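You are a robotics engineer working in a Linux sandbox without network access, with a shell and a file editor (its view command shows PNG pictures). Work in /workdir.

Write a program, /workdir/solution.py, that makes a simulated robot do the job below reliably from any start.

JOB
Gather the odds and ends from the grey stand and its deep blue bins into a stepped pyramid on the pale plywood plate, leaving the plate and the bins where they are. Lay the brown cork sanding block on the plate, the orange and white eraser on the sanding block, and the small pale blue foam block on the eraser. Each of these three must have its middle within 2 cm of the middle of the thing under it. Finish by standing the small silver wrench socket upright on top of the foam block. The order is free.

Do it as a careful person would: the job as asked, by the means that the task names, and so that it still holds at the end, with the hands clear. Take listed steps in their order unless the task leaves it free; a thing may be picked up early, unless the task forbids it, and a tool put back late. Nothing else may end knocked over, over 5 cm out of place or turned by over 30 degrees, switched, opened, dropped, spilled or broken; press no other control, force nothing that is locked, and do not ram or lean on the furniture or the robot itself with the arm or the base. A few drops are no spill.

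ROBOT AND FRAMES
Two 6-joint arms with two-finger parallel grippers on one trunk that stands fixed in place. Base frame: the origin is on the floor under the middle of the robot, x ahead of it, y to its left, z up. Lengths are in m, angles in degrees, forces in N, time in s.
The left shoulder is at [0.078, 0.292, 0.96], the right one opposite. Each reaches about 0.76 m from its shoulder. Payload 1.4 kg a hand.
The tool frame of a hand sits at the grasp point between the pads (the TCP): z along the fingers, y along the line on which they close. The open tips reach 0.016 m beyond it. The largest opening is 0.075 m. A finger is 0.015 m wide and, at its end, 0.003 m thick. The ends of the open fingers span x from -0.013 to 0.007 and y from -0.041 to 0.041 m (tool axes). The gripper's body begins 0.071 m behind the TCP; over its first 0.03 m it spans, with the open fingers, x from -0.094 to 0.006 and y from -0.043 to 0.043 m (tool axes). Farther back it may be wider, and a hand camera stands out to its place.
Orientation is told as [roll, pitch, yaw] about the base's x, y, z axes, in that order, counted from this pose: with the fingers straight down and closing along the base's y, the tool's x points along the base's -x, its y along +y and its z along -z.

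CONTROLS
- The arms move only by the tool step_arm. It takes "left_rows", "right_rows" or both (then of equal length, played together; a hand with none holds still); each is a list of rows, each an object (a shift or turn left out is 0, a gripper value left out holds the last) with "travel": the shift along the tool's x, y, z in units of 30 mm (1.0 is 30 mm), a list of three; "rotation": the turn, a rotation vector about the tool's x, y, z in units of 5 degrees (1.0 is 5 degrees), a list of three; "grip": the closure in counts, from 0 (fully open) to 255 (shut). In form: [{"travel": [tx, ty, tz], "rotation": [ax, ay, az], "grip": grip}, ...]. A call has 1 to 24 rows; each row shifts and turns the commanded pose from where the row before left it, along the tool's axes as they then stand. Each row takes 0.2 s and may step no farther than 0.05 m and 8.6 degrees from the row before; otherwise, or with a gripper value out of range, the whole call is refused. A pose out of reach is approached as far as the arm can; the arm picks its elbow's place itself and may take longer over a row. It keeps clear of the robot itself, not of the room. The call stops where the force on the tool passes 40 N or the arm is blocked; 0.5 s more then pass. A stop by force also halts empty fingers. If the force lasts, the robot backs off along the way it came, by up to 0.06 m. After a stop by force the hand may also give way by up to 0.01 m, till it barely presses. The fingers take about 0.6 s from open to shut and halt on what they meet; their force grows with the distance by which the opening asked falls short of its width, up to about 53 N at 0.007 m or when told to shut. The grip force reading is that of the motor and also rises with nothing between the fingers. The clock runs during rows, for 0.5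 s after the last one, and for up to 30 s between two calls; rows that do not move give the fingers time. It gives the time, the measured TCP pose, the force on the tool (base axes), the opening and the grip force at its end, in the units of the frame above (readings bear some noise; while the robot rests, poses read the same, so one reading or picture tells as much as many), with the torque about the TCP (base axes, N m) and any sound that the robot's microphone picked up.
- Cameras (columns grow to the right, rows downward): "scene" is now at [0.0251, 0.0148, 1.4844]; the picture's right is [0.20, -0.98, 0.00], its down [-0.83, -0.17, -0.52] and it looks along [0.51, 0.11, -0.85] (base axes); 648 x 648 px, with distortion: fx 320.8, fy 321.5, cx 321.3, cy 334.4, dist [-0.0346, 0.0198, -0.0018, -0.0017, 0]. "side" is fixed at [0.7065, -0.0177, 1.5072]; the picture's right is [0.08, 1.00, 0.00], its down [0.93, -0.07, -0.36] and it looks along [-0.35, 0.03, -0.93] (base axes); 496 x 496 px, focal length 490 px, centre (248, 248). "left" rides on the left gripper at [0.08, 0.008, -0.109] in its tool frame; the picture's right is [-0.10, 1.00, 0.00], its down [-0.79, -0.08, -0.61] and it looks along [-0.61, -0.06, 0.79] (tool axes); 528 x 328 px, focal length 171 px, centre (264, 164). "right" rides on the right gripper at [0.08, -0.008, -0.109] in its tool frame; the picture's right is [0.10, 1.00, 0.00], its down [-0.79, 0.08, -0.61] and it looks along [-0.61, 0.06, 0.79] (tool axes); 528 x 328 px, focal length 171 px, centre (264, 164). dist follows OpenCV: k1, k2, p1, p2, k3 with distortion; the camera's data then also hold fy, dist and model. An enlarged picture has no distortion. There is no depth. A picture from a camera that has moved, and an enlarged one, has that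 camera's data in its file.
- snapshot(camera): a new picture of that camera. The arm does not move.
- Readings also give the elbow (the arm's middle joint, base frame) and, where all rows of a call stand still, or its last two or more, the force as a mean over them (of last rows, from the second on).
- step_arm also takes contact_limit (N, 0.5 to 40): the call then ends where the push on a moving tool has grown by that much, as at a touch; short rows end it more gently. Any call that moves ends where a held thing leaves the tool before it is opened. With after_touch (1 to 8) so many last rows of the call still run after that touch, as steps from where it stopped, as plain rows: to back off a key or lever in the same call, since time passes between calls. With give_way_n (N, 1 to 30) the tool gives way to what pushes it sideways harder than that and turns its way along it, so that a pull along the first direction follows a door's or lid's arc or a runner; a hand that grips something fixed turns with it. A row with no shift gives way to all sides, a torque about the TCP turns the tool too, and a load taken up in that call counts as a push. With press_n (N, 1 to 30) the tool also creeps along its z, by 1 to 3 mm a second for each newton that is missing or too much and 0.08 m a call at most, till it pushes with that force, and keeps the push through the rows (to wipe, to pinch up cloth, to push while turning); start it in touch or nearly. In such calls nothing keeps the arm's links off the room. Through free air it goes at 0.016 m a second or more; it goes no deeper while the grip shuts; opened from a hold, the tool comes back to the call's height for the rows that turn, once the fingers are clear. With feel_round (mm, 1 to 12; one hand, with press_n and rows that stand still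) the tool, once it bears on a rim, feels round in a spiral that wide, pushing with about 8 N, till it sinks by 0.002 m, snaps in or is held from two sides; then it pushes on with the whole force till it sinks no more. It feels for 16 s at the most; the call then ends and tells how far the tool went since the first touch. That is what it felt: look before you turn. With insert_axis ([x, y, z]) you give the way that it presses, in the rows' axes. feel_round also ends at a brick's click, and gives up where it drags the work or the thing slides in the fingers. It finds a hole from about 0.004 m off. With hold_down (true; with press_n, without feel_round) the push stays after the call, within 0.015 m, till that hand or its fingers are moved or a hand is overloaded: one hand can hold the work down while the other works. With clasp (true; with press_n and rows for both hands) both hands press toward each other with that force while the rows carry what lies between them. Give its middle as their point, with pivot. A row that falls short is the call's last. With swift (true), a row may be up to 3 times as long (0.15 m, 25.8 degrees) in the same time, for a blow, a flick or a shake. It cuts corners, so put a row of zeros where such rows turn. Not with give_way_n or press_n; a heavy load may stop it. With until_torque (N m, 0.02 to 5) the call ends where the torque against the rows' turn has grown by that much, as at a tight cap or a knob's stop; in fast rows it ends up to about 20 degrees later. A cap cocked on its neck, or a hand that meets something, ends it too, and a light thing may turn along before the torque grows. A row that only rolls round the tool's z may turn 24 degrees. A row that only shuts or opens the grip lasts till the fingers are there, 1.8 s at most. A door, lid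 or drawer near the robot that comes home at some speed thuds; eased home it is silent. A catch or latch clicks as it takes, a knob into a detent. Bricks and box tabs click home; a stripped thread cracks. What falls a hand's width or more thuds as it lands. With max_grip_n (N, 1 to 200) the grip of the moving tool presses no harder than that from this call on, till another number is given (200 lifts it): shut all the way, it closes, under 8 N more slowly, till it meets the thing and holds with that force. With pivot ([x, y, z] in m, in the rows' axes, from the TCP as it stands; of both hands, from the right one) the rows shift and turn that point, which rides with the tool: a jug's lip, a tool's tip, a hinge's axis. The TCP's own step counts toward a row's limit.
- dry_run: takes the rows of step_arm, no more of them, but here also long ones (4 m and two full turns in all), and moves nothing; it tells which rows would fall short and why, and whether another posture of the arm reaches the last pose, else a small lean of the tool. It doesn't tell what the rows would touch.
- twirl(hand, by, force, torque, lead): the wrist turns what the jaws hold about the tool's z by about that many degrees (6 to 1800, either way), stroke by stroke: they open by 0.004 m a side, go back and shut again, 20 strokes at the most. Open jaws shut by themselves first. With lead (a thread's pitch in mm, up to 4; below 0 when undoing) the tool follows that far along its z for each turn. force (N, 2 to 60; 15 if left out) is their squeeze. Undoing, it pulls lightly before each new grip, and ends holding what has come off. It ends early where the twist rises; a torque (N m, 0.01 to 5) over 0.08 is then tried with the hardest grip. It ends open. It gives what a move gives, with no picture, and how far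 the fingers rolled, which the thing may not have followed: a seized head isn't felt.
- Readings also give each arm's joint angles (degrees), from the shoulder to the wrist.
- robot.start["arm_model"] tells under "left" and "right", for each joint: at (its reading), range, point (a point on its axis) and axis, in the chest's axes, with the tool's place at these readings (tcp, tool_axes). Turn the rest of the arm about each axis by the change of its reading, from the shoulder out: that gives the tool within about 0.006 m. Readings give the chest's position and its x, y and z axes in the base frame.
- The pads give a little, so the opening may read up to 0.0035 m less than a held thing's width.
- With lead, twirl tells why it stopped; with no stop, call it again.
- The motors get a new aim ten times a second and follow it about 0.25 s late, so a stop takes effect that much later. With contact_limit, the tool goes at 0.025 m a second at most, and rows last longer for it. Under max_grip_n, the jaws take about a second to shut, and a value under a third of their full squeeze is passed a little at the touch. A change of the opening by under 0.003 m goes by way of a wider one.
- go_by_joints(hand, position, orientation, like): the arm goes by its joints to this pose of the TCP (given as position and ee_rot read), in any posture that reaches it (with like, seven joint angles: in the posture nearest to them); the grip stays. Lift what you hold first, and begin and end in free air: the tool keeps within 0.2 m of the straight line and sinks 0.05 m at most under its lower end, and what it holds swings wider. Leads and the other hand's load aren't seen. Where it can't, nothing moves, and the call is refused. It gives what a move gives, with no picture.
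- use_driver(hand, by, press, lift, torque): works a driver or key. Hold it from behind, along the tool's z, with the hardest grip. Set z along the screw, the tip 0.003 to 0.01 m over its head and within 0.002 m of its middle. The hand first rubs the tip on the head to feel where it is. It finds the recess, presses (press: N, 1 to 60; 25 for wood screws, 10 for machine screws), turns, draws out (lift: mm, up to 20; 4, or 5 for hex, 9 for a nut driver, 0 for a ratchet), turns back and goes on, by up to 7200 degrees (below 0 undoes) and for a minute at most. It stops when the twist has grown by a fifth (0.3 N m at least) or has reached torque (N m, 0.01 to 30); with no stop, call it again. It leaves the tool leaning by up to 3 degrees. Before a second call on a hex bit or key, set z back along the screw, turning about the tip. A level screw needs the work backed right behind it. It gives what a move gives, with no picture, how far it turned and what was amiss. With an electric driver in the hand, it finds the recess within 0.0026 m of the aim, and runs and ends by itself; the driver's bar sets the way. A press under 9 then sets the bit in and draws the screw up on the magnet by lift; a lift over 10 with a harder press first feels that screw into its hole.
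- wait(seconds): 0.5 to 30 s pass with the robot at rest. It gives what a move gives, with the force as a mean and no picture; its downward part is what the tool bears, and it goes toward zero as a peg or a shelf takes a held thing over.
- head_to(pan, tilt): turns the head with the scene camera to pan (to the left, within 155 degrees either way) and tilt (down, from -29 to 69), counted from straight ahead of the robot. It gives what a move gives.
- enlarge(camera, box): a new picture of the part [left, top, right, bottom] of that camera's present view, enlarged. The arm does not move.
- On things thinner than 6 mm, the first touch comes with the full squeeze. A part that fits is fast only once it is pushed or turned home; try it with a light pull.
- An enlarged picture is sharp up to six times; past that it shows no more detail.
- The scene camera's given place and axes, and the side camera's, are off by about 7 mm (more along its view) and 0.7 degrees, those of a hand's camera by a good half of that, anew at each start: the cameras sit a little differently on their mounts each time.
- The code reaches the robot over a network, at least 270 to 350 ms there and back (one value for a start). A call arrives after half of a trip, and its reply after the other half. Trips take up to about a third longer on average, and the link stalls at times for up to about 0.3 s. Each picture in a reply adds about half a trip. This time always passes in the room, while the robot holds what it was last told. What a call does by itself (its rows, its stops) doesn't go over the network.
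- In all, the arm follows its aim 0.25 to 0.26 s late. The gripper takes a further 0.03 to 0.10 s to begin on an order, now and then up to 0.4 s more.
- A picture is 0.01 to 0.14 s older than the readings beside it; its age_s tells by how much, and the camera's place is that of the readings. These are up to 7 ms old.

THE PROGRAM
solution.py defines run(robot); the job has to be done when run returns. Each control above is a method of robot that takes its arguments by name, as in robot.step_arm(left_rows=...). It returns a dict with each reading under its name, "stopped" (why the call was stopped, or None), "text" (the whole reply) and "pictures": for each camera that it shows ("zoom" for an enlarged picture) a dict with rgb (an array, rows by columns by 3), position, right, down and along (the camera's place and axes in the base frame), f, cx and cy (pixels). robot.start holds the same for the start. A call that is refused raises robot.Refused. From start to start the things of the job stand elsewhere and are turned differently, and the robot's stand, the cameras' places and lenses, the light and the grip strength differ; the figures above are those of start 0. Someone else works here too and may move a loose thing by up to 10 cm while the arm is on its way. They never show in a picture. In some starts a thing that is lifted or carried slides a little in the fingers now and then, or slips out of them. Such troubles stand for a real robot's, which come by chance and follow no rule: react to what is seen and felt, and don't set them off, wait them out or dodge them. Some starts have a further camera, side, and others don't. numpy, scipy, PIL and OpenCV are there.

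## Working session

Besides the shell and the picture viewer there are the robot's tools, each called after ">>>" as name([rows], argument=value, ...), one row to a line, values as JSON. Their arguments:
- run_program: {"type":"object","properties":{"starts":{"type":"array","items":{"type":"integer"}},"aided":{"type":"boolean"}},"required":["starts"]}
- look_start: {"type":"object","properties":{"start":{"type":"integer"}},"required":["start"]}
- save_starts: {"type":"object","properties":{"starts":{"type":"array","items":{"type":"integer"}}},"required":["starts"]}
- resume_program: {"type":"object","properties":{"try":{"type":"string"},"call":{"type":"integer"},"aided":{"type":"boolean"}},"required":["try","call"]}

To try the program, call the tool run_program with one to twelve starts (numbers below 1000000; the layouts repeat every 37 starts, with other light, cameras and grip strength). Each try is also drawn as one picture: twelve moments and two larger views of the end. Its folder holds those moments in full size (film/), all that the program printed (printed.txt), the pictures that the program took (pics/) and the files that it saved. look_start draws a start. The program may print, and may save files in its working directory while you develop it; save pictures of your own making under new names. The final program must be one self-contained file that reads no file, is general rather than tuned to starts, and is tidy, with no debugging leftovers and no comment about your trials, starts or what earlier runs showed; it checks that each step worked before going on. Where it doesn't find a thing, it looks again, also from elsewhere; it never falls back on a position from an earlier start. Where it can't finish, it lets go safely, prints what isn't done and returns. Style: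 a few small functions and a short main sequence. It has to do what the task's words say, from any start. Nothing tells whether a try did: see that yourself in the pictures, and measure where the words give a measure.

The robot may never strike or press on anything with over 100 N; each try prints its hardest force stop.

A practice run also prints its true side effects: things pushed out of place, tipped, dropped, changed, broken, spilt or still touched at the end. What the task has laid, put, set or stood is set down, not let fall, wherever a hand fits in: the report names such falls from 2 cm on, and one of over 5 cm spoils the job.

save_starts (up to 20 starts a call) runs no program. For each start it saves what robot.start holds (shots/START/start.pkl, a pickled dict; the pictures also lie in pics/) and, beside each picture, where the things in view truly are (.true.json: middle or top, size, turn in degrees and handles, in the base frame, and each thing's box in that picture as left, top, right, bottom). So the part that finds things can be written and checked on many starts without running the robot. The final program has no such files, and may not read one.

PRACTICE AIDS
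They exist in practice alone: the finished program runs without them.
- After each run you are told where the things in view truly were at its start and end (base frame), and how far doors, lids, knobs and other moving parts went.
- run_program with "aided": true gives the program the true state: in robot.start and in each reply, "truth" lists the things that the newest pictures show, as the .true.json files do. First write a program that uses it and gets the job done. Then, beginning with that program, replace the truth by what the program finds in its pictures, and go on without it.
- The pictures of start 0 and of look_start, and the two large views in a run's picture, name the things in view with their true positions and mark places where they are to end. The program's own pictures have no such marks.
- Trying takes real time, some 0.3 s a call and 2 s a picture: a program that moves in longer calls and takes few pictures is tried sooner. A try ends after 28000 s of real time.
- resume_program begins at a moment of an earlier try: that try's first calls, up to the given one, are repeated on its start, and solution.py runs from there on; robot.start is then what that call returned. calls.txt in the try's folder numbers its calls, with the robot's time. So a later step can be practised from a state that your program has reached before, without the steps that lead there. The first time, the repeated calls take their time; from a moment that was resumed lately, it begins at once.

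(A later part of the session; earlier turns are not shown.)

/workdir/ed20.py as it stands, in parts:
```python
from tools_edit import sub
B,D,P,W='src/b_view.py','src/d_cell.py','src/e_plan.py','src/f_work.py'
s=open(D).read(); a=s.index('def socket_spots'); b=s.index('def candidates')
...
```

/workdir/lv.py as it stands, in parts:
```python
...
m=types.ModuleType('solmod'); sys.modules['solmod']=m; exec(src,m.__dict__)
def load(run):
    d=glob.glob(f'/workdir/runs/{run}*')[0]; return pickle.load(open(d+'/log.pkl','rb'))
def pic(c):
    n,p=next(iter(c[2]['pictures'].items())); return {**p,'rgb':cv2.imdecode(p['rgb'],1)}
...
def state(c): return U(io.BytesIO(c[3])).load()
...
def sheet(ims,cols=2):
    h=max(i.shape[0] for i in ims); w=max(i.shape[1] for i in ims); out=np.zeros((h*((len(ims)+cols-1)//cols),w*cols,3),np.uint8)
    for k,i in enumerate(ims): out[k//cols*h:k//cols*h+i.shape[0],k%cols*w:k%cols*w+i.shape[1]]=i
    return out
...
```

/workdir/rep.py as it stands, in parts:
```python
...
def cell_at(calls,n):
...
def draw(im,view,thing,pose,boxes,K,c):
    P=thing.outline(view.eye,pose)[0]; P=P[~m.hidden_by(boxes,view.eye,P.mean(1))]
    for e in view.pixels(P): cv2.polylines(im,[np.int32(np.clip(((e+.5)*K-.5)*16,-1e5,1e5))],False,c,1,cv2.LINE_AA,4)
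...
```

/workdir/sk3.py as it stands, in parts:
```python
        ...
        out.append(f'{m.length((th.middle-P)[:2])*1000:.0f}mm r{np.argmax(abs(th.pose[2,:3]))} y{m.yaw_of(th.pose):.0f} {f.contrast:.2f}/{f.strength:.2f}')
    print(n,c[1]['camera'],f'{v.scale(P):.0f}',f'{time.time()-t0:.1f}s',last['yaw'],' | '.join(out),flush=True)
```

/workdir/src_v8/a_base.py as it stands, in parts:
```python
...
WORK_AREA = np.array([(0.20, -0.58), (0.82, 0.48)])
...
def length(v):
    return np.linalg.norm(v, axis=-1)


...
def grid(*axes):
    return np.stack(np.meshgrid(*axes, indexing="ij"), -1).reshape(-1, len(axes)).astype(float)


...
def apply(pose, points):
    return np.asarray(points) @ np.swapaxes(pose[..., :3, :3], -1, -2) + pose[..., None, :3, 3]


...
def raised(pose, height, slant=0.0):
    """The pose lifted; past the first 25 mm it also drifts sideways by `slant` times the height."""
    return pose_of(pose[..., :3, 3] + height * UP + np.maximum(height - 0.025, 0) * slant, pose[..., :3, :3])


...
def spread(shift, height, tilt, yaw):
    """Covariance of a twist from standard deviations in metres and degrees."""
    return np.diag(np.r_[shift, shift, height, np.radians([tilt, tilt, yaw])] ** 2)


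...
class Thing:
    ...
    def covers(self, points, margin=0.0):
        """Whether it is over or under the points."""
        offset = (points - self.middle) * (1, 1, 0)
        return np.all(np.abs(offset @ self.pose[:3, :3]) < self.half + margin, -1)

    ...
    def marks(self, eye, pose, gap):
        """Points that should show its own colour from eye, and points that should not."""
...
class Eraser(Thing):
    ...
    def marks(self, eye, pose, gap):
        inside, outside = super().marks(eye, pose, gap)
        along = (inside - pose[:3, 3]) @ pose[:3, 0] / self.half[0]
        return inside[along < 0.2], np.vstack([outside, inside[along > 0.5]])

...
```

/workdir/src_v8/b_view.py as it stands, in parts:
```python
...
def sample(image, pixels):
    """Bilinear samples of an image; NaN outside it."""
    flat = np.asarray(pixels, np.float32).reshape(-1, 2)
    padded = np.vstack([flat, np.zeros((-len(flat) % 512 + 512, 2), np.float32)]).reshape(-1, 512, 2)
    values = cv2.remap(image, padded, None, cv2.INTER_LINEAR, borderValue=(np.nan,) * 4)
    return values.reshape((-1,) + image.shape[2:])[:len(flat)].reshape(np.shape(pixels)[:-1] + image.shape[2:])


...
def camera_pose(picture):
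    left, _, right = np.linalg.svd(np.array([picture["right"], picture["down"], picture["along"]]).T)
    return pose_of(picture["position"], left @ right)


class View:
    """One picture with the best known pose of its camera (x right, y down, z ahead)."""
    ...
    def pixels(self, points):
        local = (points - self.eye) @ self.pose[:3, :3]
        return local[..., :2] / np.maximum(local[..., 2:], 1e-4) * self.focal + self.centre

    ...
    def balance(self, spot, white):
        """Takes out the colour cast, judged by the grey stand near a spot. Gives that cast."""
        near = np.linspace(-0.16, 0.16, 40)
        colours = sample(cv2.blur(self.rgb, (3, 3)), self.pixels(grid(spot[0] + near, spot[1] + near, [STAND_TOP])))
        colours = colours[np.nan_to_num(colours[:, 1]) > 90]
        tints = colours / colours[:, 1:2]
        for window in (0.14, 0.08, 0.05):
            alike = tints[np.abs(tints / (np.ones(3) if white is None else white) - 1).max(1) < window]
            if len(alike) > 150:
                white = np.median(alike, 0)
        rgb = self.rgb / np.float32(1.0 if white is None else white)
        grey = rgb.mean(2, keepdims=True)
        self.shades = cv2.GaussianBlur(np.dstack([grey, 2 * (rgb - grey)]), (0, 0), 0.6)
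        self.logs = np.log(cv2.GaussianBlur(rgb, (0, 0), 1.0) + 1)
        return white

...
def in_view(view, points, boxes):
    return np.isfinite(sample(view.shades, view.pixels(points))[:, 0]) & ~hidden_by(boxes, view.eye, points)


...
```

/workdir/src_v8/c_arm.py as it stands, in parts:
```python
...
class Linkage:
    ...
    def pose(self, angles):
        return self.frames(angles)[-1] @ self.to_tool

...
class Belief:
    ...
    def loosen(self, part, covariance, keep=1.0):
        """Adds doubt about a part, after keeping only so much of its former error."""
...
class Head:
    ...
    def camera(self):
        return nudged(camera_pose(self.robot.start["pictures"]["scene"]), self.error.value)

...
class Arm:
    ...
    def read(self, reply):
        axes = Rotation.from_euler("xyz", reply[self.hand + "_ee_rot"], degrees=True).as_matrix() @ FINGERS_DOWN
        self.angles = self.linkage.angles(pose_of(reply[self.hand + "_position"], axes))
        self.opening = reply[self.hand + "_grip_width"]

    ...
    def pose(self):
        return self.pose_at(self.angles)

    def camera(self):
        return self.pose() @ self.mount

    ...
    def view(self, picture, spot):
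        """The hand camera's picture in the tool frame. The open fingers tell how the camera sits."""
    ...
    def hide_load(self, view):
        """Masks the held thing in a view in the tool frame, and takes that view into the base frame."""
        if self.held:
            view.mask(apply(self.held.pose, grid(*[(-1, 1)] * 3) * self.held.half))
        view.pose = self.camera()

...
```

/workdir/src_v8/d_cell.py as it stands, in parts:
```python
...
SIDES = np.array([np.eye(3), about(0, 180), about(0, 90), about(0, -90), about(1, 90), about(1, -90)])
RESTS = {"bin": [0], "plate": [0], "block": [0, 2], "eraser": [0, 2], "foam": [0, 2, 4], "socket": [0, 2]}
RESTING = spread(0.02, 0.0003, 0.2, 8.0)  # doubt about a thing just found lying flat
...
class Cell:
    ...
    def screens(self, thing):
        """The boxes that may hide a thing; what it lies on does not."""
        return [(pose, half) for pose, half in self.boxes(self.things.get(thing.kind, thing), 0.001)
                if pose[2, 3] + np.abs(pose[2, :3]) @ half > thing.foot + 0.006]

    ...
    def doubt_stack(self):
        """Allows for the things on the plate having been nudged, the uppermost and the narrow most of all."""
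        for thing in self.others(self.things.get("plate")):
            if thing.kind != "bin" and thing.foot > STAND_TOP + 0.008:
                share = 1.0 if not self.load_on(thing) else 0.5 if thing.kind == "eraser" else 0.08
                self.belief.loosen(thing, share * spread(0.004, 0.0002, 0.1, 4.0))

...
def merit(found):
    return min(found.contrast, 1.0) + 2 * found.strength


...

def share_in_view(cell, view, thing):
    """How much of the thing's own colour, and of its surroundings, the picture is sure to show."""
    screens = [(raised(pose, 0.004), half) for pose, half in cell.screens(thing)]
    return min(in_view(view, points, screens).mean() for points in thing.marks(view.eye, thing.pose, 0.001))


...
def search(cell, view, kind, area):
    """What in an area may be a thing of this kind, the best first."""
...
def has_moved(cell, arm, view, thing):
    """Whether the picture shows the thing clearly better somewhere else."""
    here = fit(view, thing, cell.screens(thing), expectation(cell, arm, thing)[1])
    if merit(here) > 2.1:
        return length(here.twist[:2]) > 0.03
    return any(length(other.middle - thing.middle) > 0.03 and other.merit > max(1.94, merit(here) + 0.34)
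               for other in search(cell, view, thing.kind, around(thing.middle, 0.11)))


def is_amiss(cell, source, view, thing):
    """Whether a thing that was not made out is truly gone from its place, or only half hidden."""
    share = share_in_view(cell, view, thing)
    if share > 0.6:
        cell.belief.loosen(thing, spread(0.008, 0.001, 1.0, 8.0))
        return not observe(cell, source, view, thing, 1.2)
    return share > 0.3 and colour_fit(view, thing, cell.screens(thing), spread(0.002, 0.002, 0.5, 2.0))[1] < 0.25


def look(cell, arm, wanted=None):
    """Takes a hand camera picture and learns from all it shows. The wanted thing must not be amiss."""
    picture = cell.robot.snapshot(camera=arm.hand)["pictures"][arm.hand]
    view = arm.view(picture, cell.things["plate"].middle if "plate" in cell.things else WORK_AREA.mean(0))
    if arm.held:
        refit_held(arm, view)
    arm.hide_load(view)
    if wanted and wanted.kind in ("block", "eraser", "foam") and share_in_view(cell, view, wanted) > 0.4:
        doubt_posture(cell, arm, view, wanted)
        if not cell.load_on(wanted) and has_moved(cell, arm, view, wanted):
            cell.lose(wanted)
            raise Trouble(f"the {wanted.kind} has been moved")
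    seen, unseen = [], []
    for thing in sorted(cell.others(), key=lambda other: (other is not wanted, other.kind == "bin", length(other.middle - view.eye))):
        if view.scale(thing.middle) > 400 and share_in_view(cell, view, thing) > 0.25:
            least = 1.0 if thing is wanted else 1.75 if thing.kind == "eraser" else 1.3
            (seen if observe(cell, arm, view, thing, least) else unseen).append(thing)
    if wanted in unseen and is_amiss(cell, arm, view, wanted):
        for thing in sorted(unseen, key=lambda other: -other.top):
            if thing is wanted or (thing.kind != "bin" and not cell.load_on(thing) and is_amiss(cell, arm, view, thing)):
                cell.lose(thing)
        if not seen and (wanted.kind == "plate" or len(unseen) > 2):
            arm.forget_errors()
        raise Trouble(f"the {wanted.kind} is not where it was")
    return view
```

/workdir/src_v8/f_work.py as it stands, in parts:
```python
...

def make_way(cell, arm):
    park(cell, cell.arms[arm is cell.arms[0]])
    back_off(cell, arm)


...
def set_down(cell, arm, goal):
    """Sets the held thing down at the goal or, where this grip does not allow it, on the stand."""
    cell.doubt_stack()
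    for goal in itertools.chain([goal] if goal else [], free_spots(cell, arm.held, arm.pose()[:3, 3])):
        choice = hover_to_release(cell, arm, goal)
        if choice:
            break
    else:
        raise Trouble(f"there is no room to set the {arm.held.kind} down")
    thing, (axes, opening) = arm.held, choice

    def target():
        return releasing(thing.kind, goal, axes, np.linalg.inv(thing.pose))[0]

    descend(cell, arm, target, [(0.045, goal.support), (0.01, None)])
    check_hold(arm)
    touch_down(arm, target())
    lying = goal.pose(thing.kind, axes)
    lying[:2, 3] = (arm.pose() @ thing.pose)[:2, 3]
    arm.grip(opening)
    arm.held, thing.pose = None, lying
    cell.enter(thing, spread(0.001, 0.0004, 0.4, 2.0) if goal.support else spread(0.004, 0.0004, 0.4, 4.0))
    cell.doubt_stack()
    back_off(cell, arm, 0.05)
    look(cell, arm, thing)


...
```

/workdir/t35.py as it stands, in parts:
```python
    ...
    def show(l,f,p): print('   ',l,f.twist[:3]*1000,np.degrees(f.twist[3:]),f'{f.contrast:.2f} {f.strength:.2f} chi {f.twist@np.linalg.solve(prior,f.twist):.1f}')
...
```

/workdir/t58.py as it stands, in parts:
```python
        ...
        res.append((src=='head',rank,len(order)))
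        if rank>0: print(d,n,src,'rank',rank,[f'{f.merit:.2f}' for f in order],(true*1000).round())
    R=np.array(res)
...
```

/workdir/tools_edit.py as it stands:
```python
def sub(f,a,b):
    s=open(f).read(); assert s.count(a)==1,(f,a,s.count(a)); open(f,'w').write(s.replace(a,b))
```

View /tmp/lv.png

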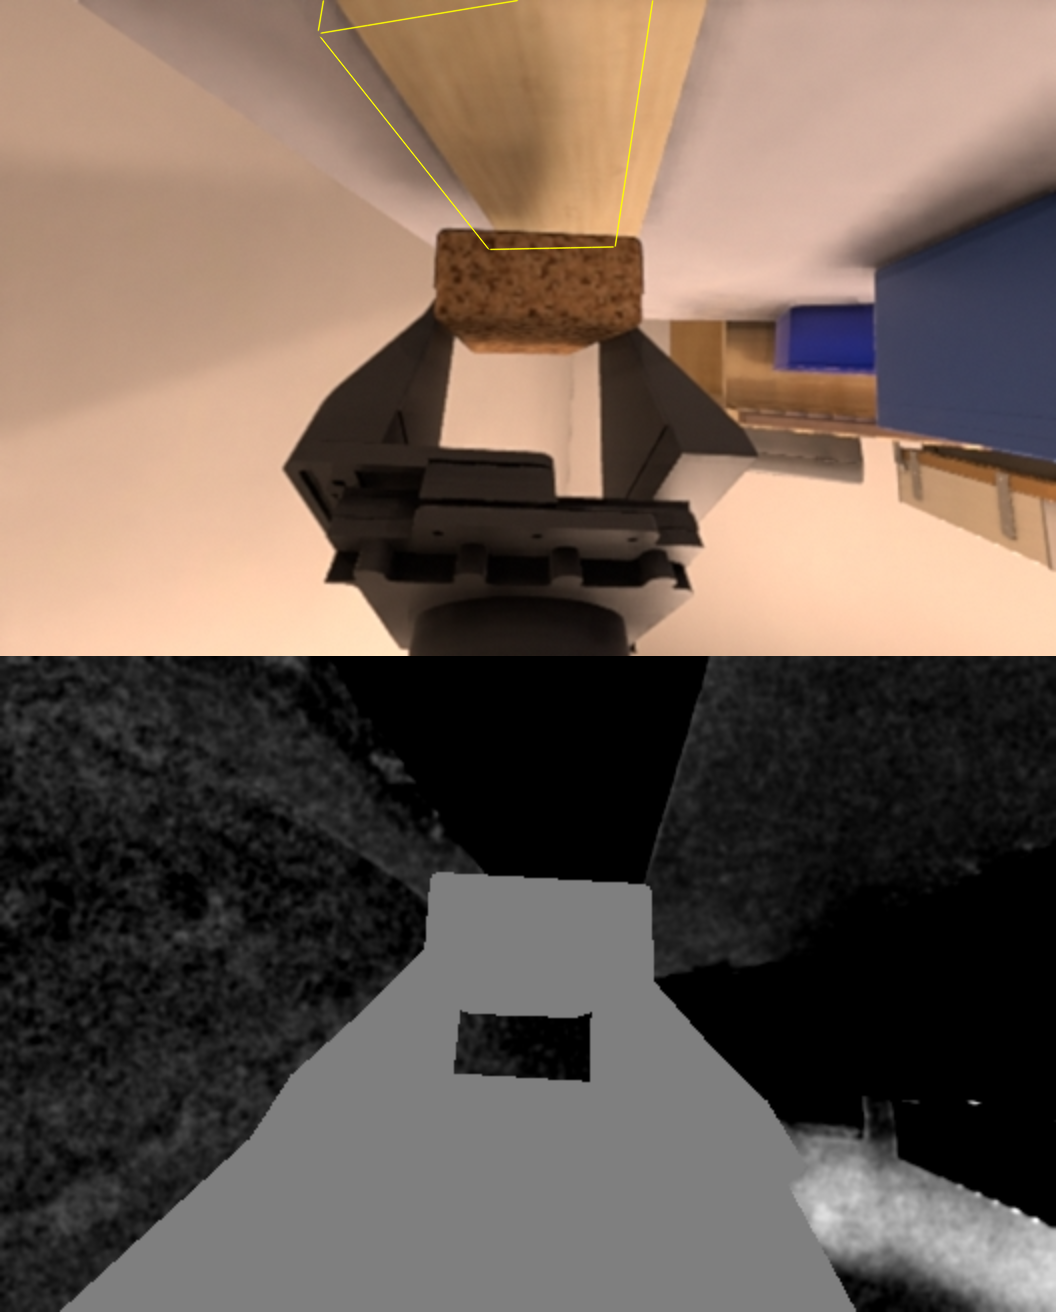

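```bash
cd /workdir && cat > t71.py <<'E'
# white balance from the start pictures, for several windows; against the last value in the run
import sys,glob
from rep import *
np.set_printoptions(precision=2,suppress=True,linewidth=200)
def white(view,spot,windows):
    near=np.linspace(-.16,.16,40); c=m.sample(cv2.blur(view.rgb,(3,3)),view.pixels(m.grid(spot[0]+near,spot[1]+near,[.6]))); c=c[np.nan_to_num(c[:,1])>90]; t=c/c[:,1:2]; w=None; n=0
    for k in windows:
        a=t[np.abs(t/(np.ones(3) if w is None else w)-1).max(1)<k]
        if len(a)>150: w=np.median(a,0); n=len(a)
    return (np.zeros(3) if w is None else w)[[0,2]],n
seen=set(); W=[]
for d in sorted(glob.glob('runs/0[123]*'),reverse=True):
    s=d.split('start')[1]
    if s in seen: continue
    try: calls,_=pickle.load(open(d+'/log.pkl','rb'))
    except Exception: continue
    seen.add(s); last=[c for c in calls if c[3]][-1]; cell=state(last)
    for h,src in (('left',cell.arms[0]),('right',cell.arms[1]),('zoom',cell.head)):
        c=calls[0] if h!='zoom' else next(c for c in calls if c[0]=='enlarge'); p=c[2]['pictures'][h]; p={**p,'rgb':cv2.imdecode(p['rgb'],1)}; v=m.View(p,m.camera_pose(p))
        a,b=white(v,m.WORK_AREA.mean(0),(.14,.08,.05)),white(v,m.WORK_AREA.mean(0),(.3,.14,.08,.05)); f=np.zeros(2) if src.white is None else src.white[[0,2]]; W.append(b[0])
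        if np.abs(a[0]-b[0]).max()>.02 or np.abs(f-b[0]).max()>.045 or b[1]<200: print(d,h,a,b,f)
W=np.array(W); print(len(W),np.percentile(W[W[:,0]>0],[0,1,5,50,95,99,100],0).T)
E
timeout 570 python t71.py; awk -F'[][ ]+' '$2>=30' runs/030_start85/trace.txt | grep -v "    move" | cut -c1-190
```

```text
runs/030_start88 right (array([0., 0.]), 0) (array([1.2, 0.9], dtype=float32), 1061) [0. 0.]
runs/027_start62 left (array([1.04, 1.  ], dtype=float32), 198) (array([1.04, 1.  ], dtype=float32), 198) [1.04 1.  ]
runs/027_start62 right (array([0., 0.]), 0) (array([0., 0.]), 0) [1.05 0.99]
runs/025_start81 right (array([0., 0.]), 0) (array([1.04, 0.94], dtype=float32), 152) [1.03 0.98]
runs/021_start44 right (array([0., 0.]), 0) (array([0., 0.]), 0) [0.99 1.01]
runs/017_start25 right (array([0.97, 1.08], dtype=float32), 163) (array([0.97, 1.08], dtype=float32), 186) [0.97 1.1 ]
runs/013_start14 zoom (array([0.95, 1.1 ], dtype=float32), 1276) (array([0.95, 1.1 ], dtype=float32), 1276) [0.97 1.04]
runs/012_start7 right (array([0., 0.]), 0) (array([0., 0.]), 0) [1.01 1.02]
runs/010_start0 left (array([0.96, 1.03], dtype=float32), 457) (array([0.96, 1.03], dtype=float32), 457) [0.98 0.97]
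267 [[0.87 0.92 0.95 1.   1.04 1.06 1.2 ]
 [0.9  0.95 0.98 1.03 1.09 1.11 1.14]]
[ 30  87.0]     grip 0.0710 -> 0.0709 
[ 32  90.9]   look l z0.771 jump [ 8.8 -0.5  2.2]  era:1.00/0.81/3 era:1.00/0.80/3 era:1.00/0.81/3 era:1.00/0.81/3 bin:0.71/0.76/3
[ 32  90.9]  plan 3.0 w71 y-89 p36 r0 [  0.  -10.5  12.9]
[ 34  95.9]   look l z0.681 jump [-0.1  1.  -2.2]  era:1.00/0.79/1 era:1.00/0.79/1 era:1.00/0.79/1 era:1.00/0.79/1
[ 37  99.4]   look l z0.642 jump [0. 0. 0.]  era:0.00/0.00/0 era:0.00/0.00/0 era:0.00/0.00/0 era:0.00/0.00/0 era:0.00/0.00/0 era:0.00/0.00/0 era:0.00/0.00/0 era:0.00/0.00/0 era:0.00/0.00/0 e
[ 37  99.4] TROUBLE the eraser is not where it was
[ 38 102.7] INSPECT [431.9 148.  662.5] ['eraser']
[ 40 105.5]   look l z0.790 jump [ 1.  -2.1  3.5]  foa:0.95/0.65/6 bin:0.70/0.69/1
[ 41 105.5]   locate eraser True era:0.95/0.80/0 [429.  145.4 610. ] yaw-179
[ 41 105.5] PICK eraser right 4.3 y1 p20 r6 to block
[ 43 127.7]     grip 0.0520 -> 0.0520 
[ 45 132.9]   look r z0.764 jump [4.4 4.3 1.7]  era:0.97/0.83/3 era:0.97/0.83/1 era:0.97/0.83/3 era:0.97/0.83/3 blo:1.00/0.71/2 bin:0.82/0.62/14
[ 46 139.7]     grip 0.0360 -> 0.0358 
[ 48 141.2]   look r z0.764 jump [ 0.5 -0.8  0.5]  era:0.98/0.85/0 era:0.98/0.85/0 era:0.98/0.85/0 era:0.98/0.85/0 blo:1.00/0.70/0 bin:0.83/0.65/4
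[ 48 141.2]  plan 4.4 w36 y0 p16 r9 [26.7  1.7 14.3]
[ 50 151.0]   look r z0.683 jump [0.5 1.2 1. ]  bin:0.80/0.59/2
[ 52 153.1]   look r z0.645 jump [-0.4  0.  -0.2]  bin:0.64/0.40/0
[ 57 159.8]   look r z0.624 jump [ 0.4 -0.2 -0. ]  bin:0.65/0.41/0
[ 58 162.2]     grip 0.0000 -> 0.0221 
[ 59 165.1]    STOPPED stopped in row 7 (right hand): the held thing left the tool; the commanded pose is now the measured one
[ 59 165.1] TROUBLE the right arm stopped: stopped in row 7 (right hand): the held thing left the tool; the commanded pose is now the measured one
[ 60 166.6]     grip 0.0200 -> 0.0203 
[ 61 168.0] INSPECT [431.1 147.5 662.8] ['eraser']
[ 65 178.9]   look l z0.786 jump [ 0.1 -1.3 -0.9]  blo:0.99/0.67/2 bin:0.73/0.73/2 bin:0.96/0.56/2
[ 66 178.9]   locate eraser True era:0.95/0.80/0 [408.4 146.6 610. ] yaw-140
[ 66 178.9] PICK eraser left 8.2 y-116 p40 r-0 to block
[ 67 198.3]     grip 0.0360 -> 0.0360 
[ 69 203.8]   look l z0.769 jump [2.2 1.6 0.5]  era:1.00/0.62/1 era:1.00/0.62/1 era:1.00/0.62/1 era:1.00/0.62/1 bin:0.88/0.75/1
[ 71 211.5]   look l z0.711 jump [-1.4 -1.3 -1.2]  era:0.91/0.67/1 era:0.94/0.67/1 era:0.91/0.67/1 era:0.91/0.67/1 bin:0.86/0.63/3
[ 71 211.5]  plan 7.4 w36 y-115 p40 r-0 [-20.3  -4.6  12.5]
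[ 73 218.9]   look l z0.682 jump [ 0.   0.2 -0.7]  era:0.80/0.70/1 era:0.87/0.66/1 era:0.80/0.70/1 era:0.80/0.70/1 bin:0.87/0.57/2
[ 75 221.1]   look l z0.642 jump [-0.3 -0.7  0.1]  bin:0.63/0.41/2
[ 78 224.6]   look l z0.622 jump [0. 0. 0.]  
[ 79 226.9]     grip 0.0000 -> 0.0211 
[ 80 230.1]    STOPPED stopped in row 8 (left hand): the held thing left the tool; the commanded pose is now the measured one
[ 80 230.1] TROUBLE the left arm stopped: stopped in row 8 (left hand): the held thing left the tool; the commanded pose is now the measured one
[ 81 231.5]     grip 0.0201 -> 0.0202 
[ 81 231.5] INSPECT [426.  148.5 663.1] ['eraser']
[ 83 234.4]   look l z0.792 jump [ 0.7 -1.4  1.9]  foa:0.95/0.70/0 blo:0.99/0.62/1 pla:0.99/0.45/0 bin:0.76/0.74/1
[ 83 234.4]   locate eraser False bin:0.76/0.74/1
[ 86 239.7] INSPECT [426.9 149.2 663.2] ['eraser']
[ 88 246.5]   look l z0.789 jump [-0.3  0.4  0.3]  blo:1.00/0.67/1 pla:0.98/0.62/5 soc:0.79/0.44/2 bin:0.81/0.73/0
[ 88 246.5]   locate eraser False bin:0.81/0.73/0
[ 88 246.5] INSPECT [597.6 152.1 662.5] ['eraser']
[ 90 251.1]   look l z0.784 jump [1.8 2.7 2.1]  foa:1.00/0.75/2 bin:0.61/0.72/1 bin:1.00/0.72/1
[ 90 251.1]   locate eraser False bin:1.00/0.72/1
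[ 90 251.1] INSPECT [400. 100.] ['eraser']
[ 92 254.8]   look l z0.798 jump [-0.1 -1.2  0.5]  blo:1.00/0.67/1 pla:1.00/0.49/1 bin:0.86/0.66/4
[ 92 254.8]   locate eraser False bin:0.86/0.66/4
[ 92 254.8] INSPECT [ 400. -100.] ['eraser']
[ 94 258.4]   look l z0.793 jump [-3.6 -1.9  1.3]  blo:1.00/0.53/1 soc:0.55/0.52/3 pla:0.99/0.67/6 bin:0.95/0.65/3
[ 94 258.4]   locate eraser False bin:0.95/0.65/3
[ 94 258.4] INSPECT [ 400. -300.] ['eraser']
[ 97 267.3]   look r z0.793 jump [-2.6 -0.1 -3.9]  soc:0.55/0.63/2 blo:1.00/0.70/7 pla:1.00/0.51/1 bin:0.62/0.63/1 bin:0.87/0.68/2
[ 97 267.3]   locate eraser False era:0.00/0.00/0
[ 97 267.3] INSPECT [620. 100.] ['eraser']
[100 276.6]   look l z0.783 jump [ 3.4 -0.5  0.3]  foa:0.96/0.68/2 blo:1.00/0.60/0 soc:0.76/0.56/2 bin:0.65/0.78/0 bin:0.98/0.65/7
[100 276.6]   locate eraser False bin:0.98/0.65/7
[100 276.6] INSPECT [ 620. -100.] ['eraser']
[103 286.8]   look r z0.788 jump [-0.2  1.6 -0.3]  bin:0.38/0.68/1 bin:0.79/0.65/1
[103 286.8]   locate eraser False era:0.00/0.00/0
[103 286.8] INSPECT [ 620. -300.] ['eraser']
[105 292.0]   look r z0.787 jump [0. 0. 0.]  
[105 292.0]   locate eraser False era:0.00/0.00/0
[108 297.3] INSPECT [426.9 150.8 663.3] ['eraser']
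[110 304.2]   look l z0.786 jump [-1.  -0.5  0.2]  blo:1.00/0.67/2 pla:0.99/0.61/2 soc:0.79/0.47/2 bin:0.81/0.73/0
[110 304.2]   locate eraser False bin:0.81/0.73/0
[110 304.2] INSPECT [597.2 152.9 662.5] ['eraser']
[112 308.9]   look l z0.788 jump [0.7 2.9 1.2]  foa:1.00/0.74/1 bin:0.57/0.72/1 bin:0.99/0.73/1
[112 308.9]   locate eraser False bin:0.99/0.73/1
[112 308.9] INSPECT [400. 100.] ['eraser']
[114 312.4]   look l z0.800 jump [ 0.5 -0.6 -0.2]  blo:1.00/0.67/0 pla:1.00/0.50/1 bin:0.85/0.67/4
[114 312.4]   locate eraser False bin:0.85/0.67/4
[114 312.4] INSPECT [ 400. -100.] ['eraser']
[116 315.8]   look l z0.788 jump [-3.4 -1.4  0.9]  blo:0.99/0.66/1 soc:0.55/0.48/1 pla:0.98/0.67/5 bin:0.92/0.66/2
[116 315.8]   locate eraser False bin:0.92/0.66/2
[116 315.8] INSPECT [ 400. -300.] ['eraser']
[119 324.6]   look r z0.792 jump [-2.1  0.1 -3.7]  soc:0.55/0.66/2 blo:1.00/0.62/3 pla:0.99/0.56/0 bin:0.60/0.62/1 bin:0.85/0.67/3
[119 324.6]   locate eraser False era:0.29/0.29/1
[119 324.6] INSPECT [620. 100.] ['eraser']
[122 334.1]   look l z0.782 jump [ 3.5 -0.6  0.4]  foa:0.95/0.58/2 blo:1.00/0.60/0 soc:0.76/0.59/1 bin:0.64/0.78/0 bin:0.95/0.65/6
[122 334.1]   locate eraser False bin:0.95/0.65/6
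[122 334.1] INSPECT [ 620. -100.] ['eraser']
[125 344.4]   look r z0.792 jump [ 1.5  1.9 -0.9]  bin:0.37/0.68/1 bin:0.79/0.68/2
[125 344.4]   locate eraser False era:0.00/0.00/0
[125 344.4] INSPECT [ 620. -300.] ['eraser']
[127 349.5]   look r z0.785 jump [0. 0. 0.]  
[127 349.5]   locate eraser False era:0.00/0.00/0
[130 354.7] INSPECT [426.7 151.7 663.4] ['eraser']
[132 361.3]   look l z0.787 jump [-1.6 -0.2 -0.1]  blo:1.00/0.67/1 pla:0.99/0.62/1 soc:0.81/0.52/1 bin:0.81/0.73/0
[132 361.3]   locate eraser False bin:0.81/0.73/0
[132 361.3] INSPECT [597.  153.9 662.5] ['eraser']
[134 366.0]   look l z0.787 jump [0.4 2.6 1.5]  foa:1.00/0.75/1 bin:0.61/0.72/1 bin:0.93/0.69/1
[134 366.0]   locate eraser False bin:0.93/0.69/1
[134 366.0] INSPECT [400. 100.] ['eraser']
[137 376.2]   look r z0.798 jump [-0.  -0.2  2.1]  blo:1.00/0.72/0 pla:0.98/0.60/2 soc:0.60/0.67/1 bin:0.82/0.66/1
[137 376.2]   locate eraser False bin:0.82/0.66/1
[137 376.2] INSPECT [ 400. -100.] ['eraser']
[139 380.8]   look r z0.791 jump [-1.  -0.8  0.3]  blo:1.00/0.67/1 soc:0.55/0.60/2 pla:0.99/0.69/3 bin:0.51/0.68/0 bin:0.85/0.56/1
[139 380.8]   locate eraser False bin:0.85/0.56/1
[139 380.8] INSPECT [ 400. -300.] ['eraser']
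[141 384.2]   look r z0.794 jump [-1.8  0.3 -0.8]  soc:0.55/0.65/2 blo:1.00/0.67/3 pla:0.99/0.57/3 bin:0.89/0.62/2
[141 384.2]   locate eraser False era:0.00/0.00/0
[141 384.2] INSPECT [620. 100.] ['eraser']
[144 393.2]   look l z0.787 jump [ 3.3 -0.5 -0. ]  foa:0.95/0.63/1 blo:0.99/0.60/0 soc:0.76/0.56/1 bin:0.67/0.78/0 bin:0.89/0.67/5
[144 393.2]   locate eraser False bin:0.89/0.67/5
[144 393.2] INSPECT [ 620. -100.] ['eraser']
[147 403.5]   look r z0.793 jump [ 0.8 -0.3  0.3]  bin:0.39/0.68/1 bin:0.77/0.62/1
[147 403.5]   locate eraser False era:0.34/0.19/0
[147 403.5] INSPECT [ 620. -300.] ['eraser']
[149 408.7]   look r z0.787 jump [0. 0. 0.]  
[149 408.7]   locate eraser False era:0.00/0.00/0
[150 414.0] END
```

```bash
cd /workdir && python lv.py 030_start85 34 37 57 78 83 88 raw; awk -F'[][ ]+' '$2>=28 && $2<=60' runs/030_start85/trace.txt | grep "move\|PICK" | cut -c1-100
```

```text
ok [34, 37, 57, 78, 83, 88]
[ 28  67.0] PICK eraser left 4.4 y-89 p36 r0 to block
[ 29  85.6]     move r 434 miss [1.5 0.1 4.8]
[ 31  90.9]     move l 356 miss [ 1.  -0.  -1.9]
[ 33  95.9]     move l 86 miss [-6.6  3.1 -2.1]
[ 35  97.8]     move l 7 miss [ 1.9 -0.2  0.6]
[ 36  99.4]     move l 41 miss [-2.5 -0.1 -0.7]
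[ 38 102.7]     move l 85 miss [ 1.3 -0.6 -0.2]
[ 39 105.5]     move l 85 miss [ 0.8 -1.6 -1.2]
[ 41 105.5] PICK eraser right 4.3 y1 p20 r6 to block
[ 42 126.2]     move l 365 miss [-3.1 -0.6  0.9]
[ 44 132.9]     move r 549 miss [-2.7  2.4 -0.1]
[ 47 141.2]     move r 7 miss [-2.6 -0.4 -0. ]
[ 49 151.0]     move r 80 miss [-0.3  0.  -1.9]
[ 51 153.1]     move r 38 miss [1.4 1.1 1. ]
[ 53 155.1]     move r 3 miss [-2.3 -3.5 -6.2]
[ 54 156.6]     move r 7 miss [2.1 3.4 7.3]
[ 55 158.0]     move r 8 miss [-0.2 -0.4 -1.2]
[ 56 159.8]     move r 19 miss [-0.6 -1.3 -0.5]
[ 59 165.1]     move r 65 miss [-2.9 -2.9 -3.7]
```

View /tmp/lv.png

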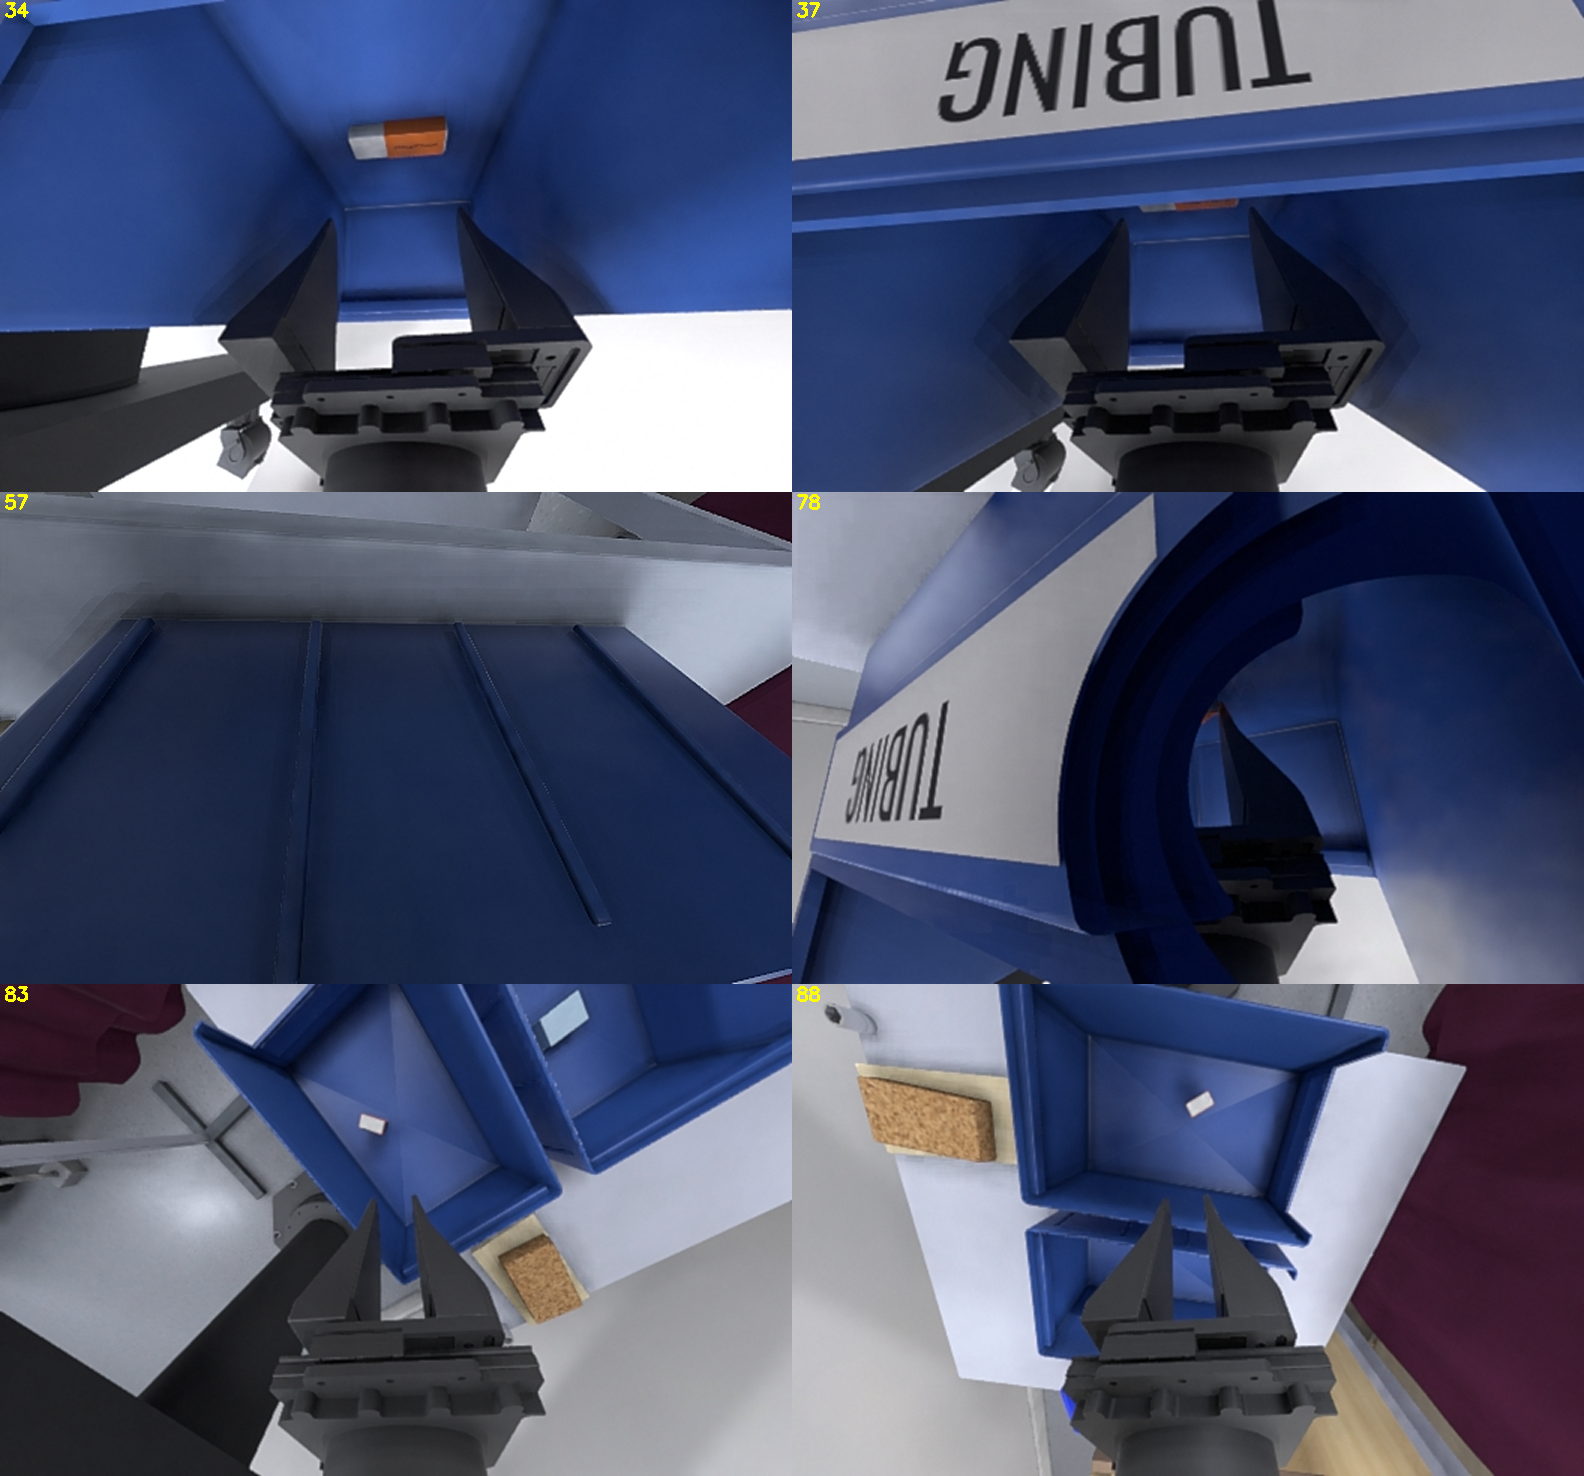

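```bash
cd /workdir && for d in runs/0[123]*; do [ -f $d/trace.txt ] && grep -q "held thing left\|slipped" $d/trace.txt && awk -v d=${d:5} '/ plan /{p=$0} /PICK/{k=$0; pl=0} / grip 0.0000/{g=$NF; g=$0} /PLACE /{pl=1} /STOPPED.*held thing left/{sub(/^\[[^]]*\]/,"",k); sub(/^\[[^]]*\]/,"",p); sub(/.*-> /,"",g); match($0,/row [0-9]+/); print d, substr(k,6,14), "|", p, "|", g, substr($0,RSTART,RLENGTH), pl?"carry":"lift"}' $d/trace.txt; done | cut -c1-150; ls -d runs/0[123]* | wc -l
```

```text
014_start19  eraser left 5 |   plan 4.5 w36 y-1 p12 r-6 [30.9 -1.2 13.7] | 0.0212 [-1.4  1.5  0.1] row 7 lift
014_start20  eraser left 4 |   plan 4.1 w31 y-1 p12 r-9 [25.9 -1.8 13.9] | 0.0217 [-3.7 -1.2  0.1] row 7 lift
014_start22  eraser left 0 |   plan 0.5 w52 y-0 p8 r0 [25.  -0.  13.7] | 0.0212 [-12.1  -2.    0. ] row 5 lift
022_start47  eraser left 1 |   plan 1.0 w52 y1 p8 r-0 [25.1 -0.  13.7] | 0.0214  row 6 lift
022_start81  socket right  |   plan 0.1 w49 y30 p8 r0 [-4.1 -2.6 11.2] | 0.0173  row 6 carry
022_start81  socket right  |   plan 1.4 w49 y-115 p28 r-3 [ 0.7 12.4  8.1] | 0.0185  row 9 carry
025_start48  block right 4 |   plan 4.7 w75 y8 p45 r12 [-28.7  -1.2  13.7] | 0.0644  row 11 carry
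025_start73  foam left 2.4 |   plan 1.2 w49 y-84 p28 r3 [-0.9  7.6 11.9] | 0.0349  row 7 lift
026_start49  block left 1. |   plan 1.7 w75 y-0 p48 r-3 [-6.5  0.   8.1] | 0.0617  row 8 carry
027_start62  foam right 4. |   plan 3.8 w49 y44 p12 r-6 [ 0.8  5.5 17.2] | 0.0366  row 16 carry
028_start8  socket right  |   plan 0.7 w49 y-30 p20 r0 [-5.4  2.9 11.2] | 0.0183  row 11 lift
030_start85  eraser right  |   plan 4.4 w36 y0 p16 r9 [26.7  1.7 14.3] | 0.0221  row 7 lift
030_start85  eraser left 8 |   plan 7.4 w36 y-115 p40 r-0 [-20.3  -4.6  12.5] | 0.0211  row 8 lift
030_start90  eraser left 1 |   plan 1.6 w52 y1 p4 r0 [24.2 -0.  13.5] | 0.0213  row 8 carry
030_start91  block right 2 |   plan 26.4 w75 y7 p53 r15 [-28.   -0.7  13.5] | 0.0650  row 9 lift
125
```

```bash
cd /workdir && python - <<'E'
import glob,re,numpy as np
R=[]
for d in sorted(glob.glob('runs/0[123]*')):
    try: L=open(d+'/trace.txt').read().splitlines()
    except: continue
    k=None;cur=None
    for l in L:
        if 'PICK' in l: k=l.split('PICK')[1].split()[0]; cur=None
        elif ' plan ' in l and '[' in l[5:]:
            p=[float(x) for x in l[l.rindex('[')+1:l.rindex(']')].split()]; w=int(re.search(r'w(\d+)',l).group(1))
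        elif 'grip 0.0000' in l and k and cur is None and 'PUSH' not in l: cur=[k,abs(p[0]),w,0]; R.append(cur)
        elif 'PUSH' in l: k=None
        elif 'held thing left' in l and 'STOPPED' in l and cur: cur[3]=1
for k in ('block','eraser','foam','socket'):
    A=np.array([r[1:] for r in R if r[0]==k]); print(k,len(A),A[:,2].sum())
    if k=='eraser':
        for lo,hi in ((0,8),(8,18),(18,23),(23,26),(26,40)): s=(A[:,0]>=lo)&(A[:,0]<hi); print('  ',lo,hi,s.sum(),A[s,2].sum())
E
python - <<'E'
import sys; sys.path.insert(0,'/workdir')
from lv import *
for run,n in (('030_start85',59),('030_start85',80),('030_start90',None),('022_start47',None)):
    calls,_=load(run)
    n=n or next(k for k,c in enumerate(calls) if c[2].get('stopped'))
    h='left' if 'left_rows' in calls[n][1] else 'right'
    for k in (n-1,n): r=calls[k][2]; print(run,k,r[h+'_position'],r[h+'_grip_width'],r[h+'_finger_force'],r[h+'_contact_force'],len(calls[k][1][h+'_rows']),[l for l in r['text'].splitlines() if 'sound' in l or 'thud' in l])
E
```

```text
block 111 3.0
eraser 127 7.0
   0 8 24 0.0
   8 18 4 0.0
   18 23 4 1.0
   23 26 86 4.0
   26 40 9 2.0
foam 116 2.0
socket 114 3.0
030_start85 58 [0.4098, 0.1561, 0.6305] 0.0221 25.1 [3.6, 3.7, 0.5] 2 []
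030_start85 59 [0.4087, 0.153, 0.6917] 0.0 0.1 [-1.2, -0.9, -0.8] 7 []
030_start85 79 [0.4312, 0.1595, 0.621] 0.0211 24.6 [-0.6, 0.5, 0.6] 2 []
030_start85 80 [0.4185, 0.1715, 0.7092] 0.0001 0.0 [0.2, 0.4, 0.1] 8 []
030_start90 46 [0.3181, 0.2709, 0.6916] 0.0213 21.2 [1.0, -1.2, -1.9] 6 []
030_start90 47 [0.3199, 0.1965, 0.7699] 0.0 43.2 [-0.4, -0.5, 0.0] 15 []
022_start47 41 [0.4124, 0.3263, 0.6238] 0.0214 21.9 [-0.6, 0.5, 3.0] 2 []
022_start47 42 [0.4114, 0.326, 0.6794] 0.0 0.0 [-1.6, -0.9, 0.7] 6 []
```

```bash
cd /workdir && python - <<'E'
from tools_edit import sub
sub('src/b_view.py','''        for window in (0.14, 0.08, 0.05):''','''        for window in (0.3 if white is None else 0.14, 0.14, 0.08, 0.05):''')
sub('src/f_work.py','''    cell.doubt_stack()
    for goal in itertools.chain(''','''    make_way(cell, arm)
    cell.doubt_stack()
    for goal in itertools.chain(''')
sub('src/d_cell.py','''    if merit(here) > 2.1:
        return length(here.twist[:2]) > 0.03
''','''    if merit(here) > 2.1:
        if length(here.twist[:2]) > 0.03:
            cell.belief.loosen(thing, spread(0.04, 0.0, 0.0, 3.0))  # lest the arm be blamed for the whole shift
        return False
''')
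sub('src/d_cell.py','''"eraser": [0, 2], "foam"''','''"eraser": [0, 2, 4, 5], "foam"''')
E
cat > t72.py <<'E'
from rep import *
calls,fits=load('030_start85'); n=37; cell,arm=cell_at(calls,n); t=cell.things['eraser']
v=arm.view(pic(calls[n]),cell.things['plate'].middle); arm.hide_load(v)
b=cell.bins[0] if cell.bins[0].covers(t.middle) else cell.bins[1]; print('eye in bin',(np.linalg.inv(b.pose)@np.r_[v.eye,1])*1000,'thing',(np.linalg.inv(b.pose)@np.r_[t.middle,1])*1000)
for r in (0,.004,.006,.008,.01,.012):
    S=[(m.raised(p,r),h) for p,h in cell.screens(t)]; print(r,[m.in_view(v,p,S).mean().round(2) for p in t.marks(v.eye,t.pose,.001)])
K=2; im=cv2.resize(v.rgb[...,::-1].astype(np.uint8),None,fx=K,fy=K); draw(im,v,t,t.pose,[],K,(0,255,255))
for x in (.1135,.1175):
    P=m.apply(b.pose,np.linspace((x,-.07,0),(x,.07,0),10)); cv2.polylines(im,[np.int32(v.pixels(P)*K)],False,(0,255,0))
cv2.imwrite('/tmp/lv.png',im)
E
python t72.py
```

```text
eye in bin [ 141.09807078   -5.74709426   22.09978406 1000.        ] thing [-1.30769353e-02  8.20481991e-01 -5.25948335e+01  1.00000000e+03]
0 [np.float64(1.0), np.float64(1.0)]
0.004 [np.float64(0.85), np.float64(0.73)]
0.006 [np.float64(0.5), np.float64(0.5)]
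0.008 [np.float64(0.0), np.float64(0.25)]
0.01 [np.float64(0.0), np.float64(0.0)]
0.012 [np.float64(0.0), np.float64(0.0)]
```

View /tmp/lv.png

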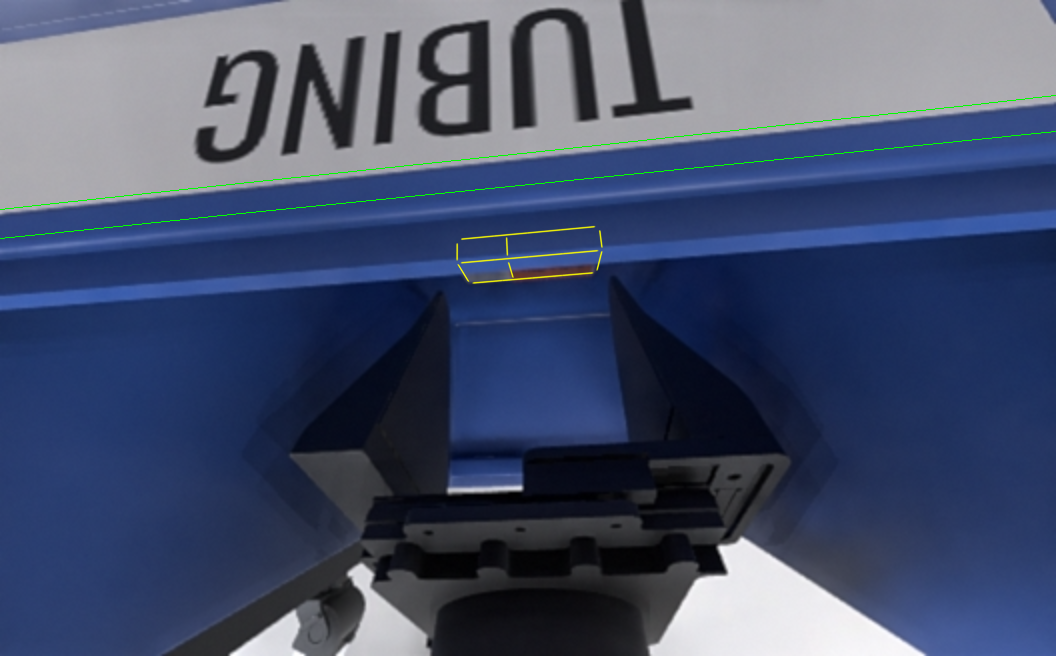

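```bash
cd /workdir && python - <<'E'
from tools_edit import sub
sub('src/d_cell.py','''def share_in_view(cell, view, thing):
    """How much of the thing's own colour, and of its surroundings, the picture is sure to show."""
    screens = [(raised(pose, 0.004), half) for pose, half in cell.screens(thing)]''','''def share_in_view(cell, view, thing, margin=0.004):
    """How much of the thing's own colour, and of its surroundings, shows even if the screens are a bit higher."""
    screens = [(raised(pose, margin), half) for pose, half in cell.screens(thing)]''')
sub('src/d_cell.py','''    share = share_in_view(cell, view, thing)
    if share > 0.6:''','''    share = share_in_view(cell, view, thing, 0.01)
    if share > 0.6:''')
E
cat > t73.py <<'E'
# search for a kind in logged pictures: python t73.py RUN kind call...
import sys,time
from rep import *
calls,fits=load(sys.argv[1]); kind=sys.argv[2]; ims=[]; np.set_printoptions(precision=2,suppress=True,linewidth=200)
for n in map(int,sys.argv[3:]):
    t0=time.time()
    if calls[n][1]['camera']=='scene':
        cell=state(calls[n]); v=m.View(pic(calls[n]),cell.head.camera()); v.balance(m.WORK_AREA.mean(0),cell.head.white); area=m.WORK_AREA
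    else:
        cell,arm=cell_at(calls,n); v=m.look(cell,arm) if calls[n][0]=='snapshot' else arm.view(pic(calls[n]),cell.things['plate'].middle); arm.hide_load(v) if calls[n][0]!='snapshot' else 0; area=m.WORK_AREA
    cell.things.pop(kind,None); cell.handled.add(kind); F=m.search(cell,v,kind,area)
    print(n,f'{time.time()-t0:.1f}s',[(f'{f.merit:.2f}',(f.middle*1000).round(),f.pose[2,:3].round()) for f in F[:4]])
    K=4; im=cv2.resize(v.rgb[...,::-1].astype(np.uint8),None,fx=K,fy=K,interpolation=cv2.INTER_CUBIC)
    for f in F[:1]: draw(im,v,f,f.pose,[],K,(0,255,255))
    c0=np.int32(v.pixels(F[0].middle if F else cell.bins[0].middle)*K).clip(170,np.array(im.shape[1::-1])-170); x=im[c0[1]-170:c0[1]+170,c0[0]-170:c0[0]+170].copy(); cv2.putText(x,str(n),(4,16),0,.5,(0,255,255),1); ims.append(x)
cv2.imwrite('/tmp/lv.png',sheet(ims,4))
E
python t73.py 030_start85 eraser 83 86 88 90 92 100 110 137
```

```text
83 0.3s []Traceback (most recent call last):
  File "/workdir/t73.py", line 8, in <module>
    cell=state(calls[n]); v=m.View(pic(calls[n]),cell.head.camera()); v.balance(m.WORK_AREA.mean(0),cell.head.white); area=m.WORK_AREA
                                                 ~~~~~~~~~~~~~~~~^^
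  File "<string>", line 692, in camera
AttributeError: 'NoneType' object has no attribute 'start'
```

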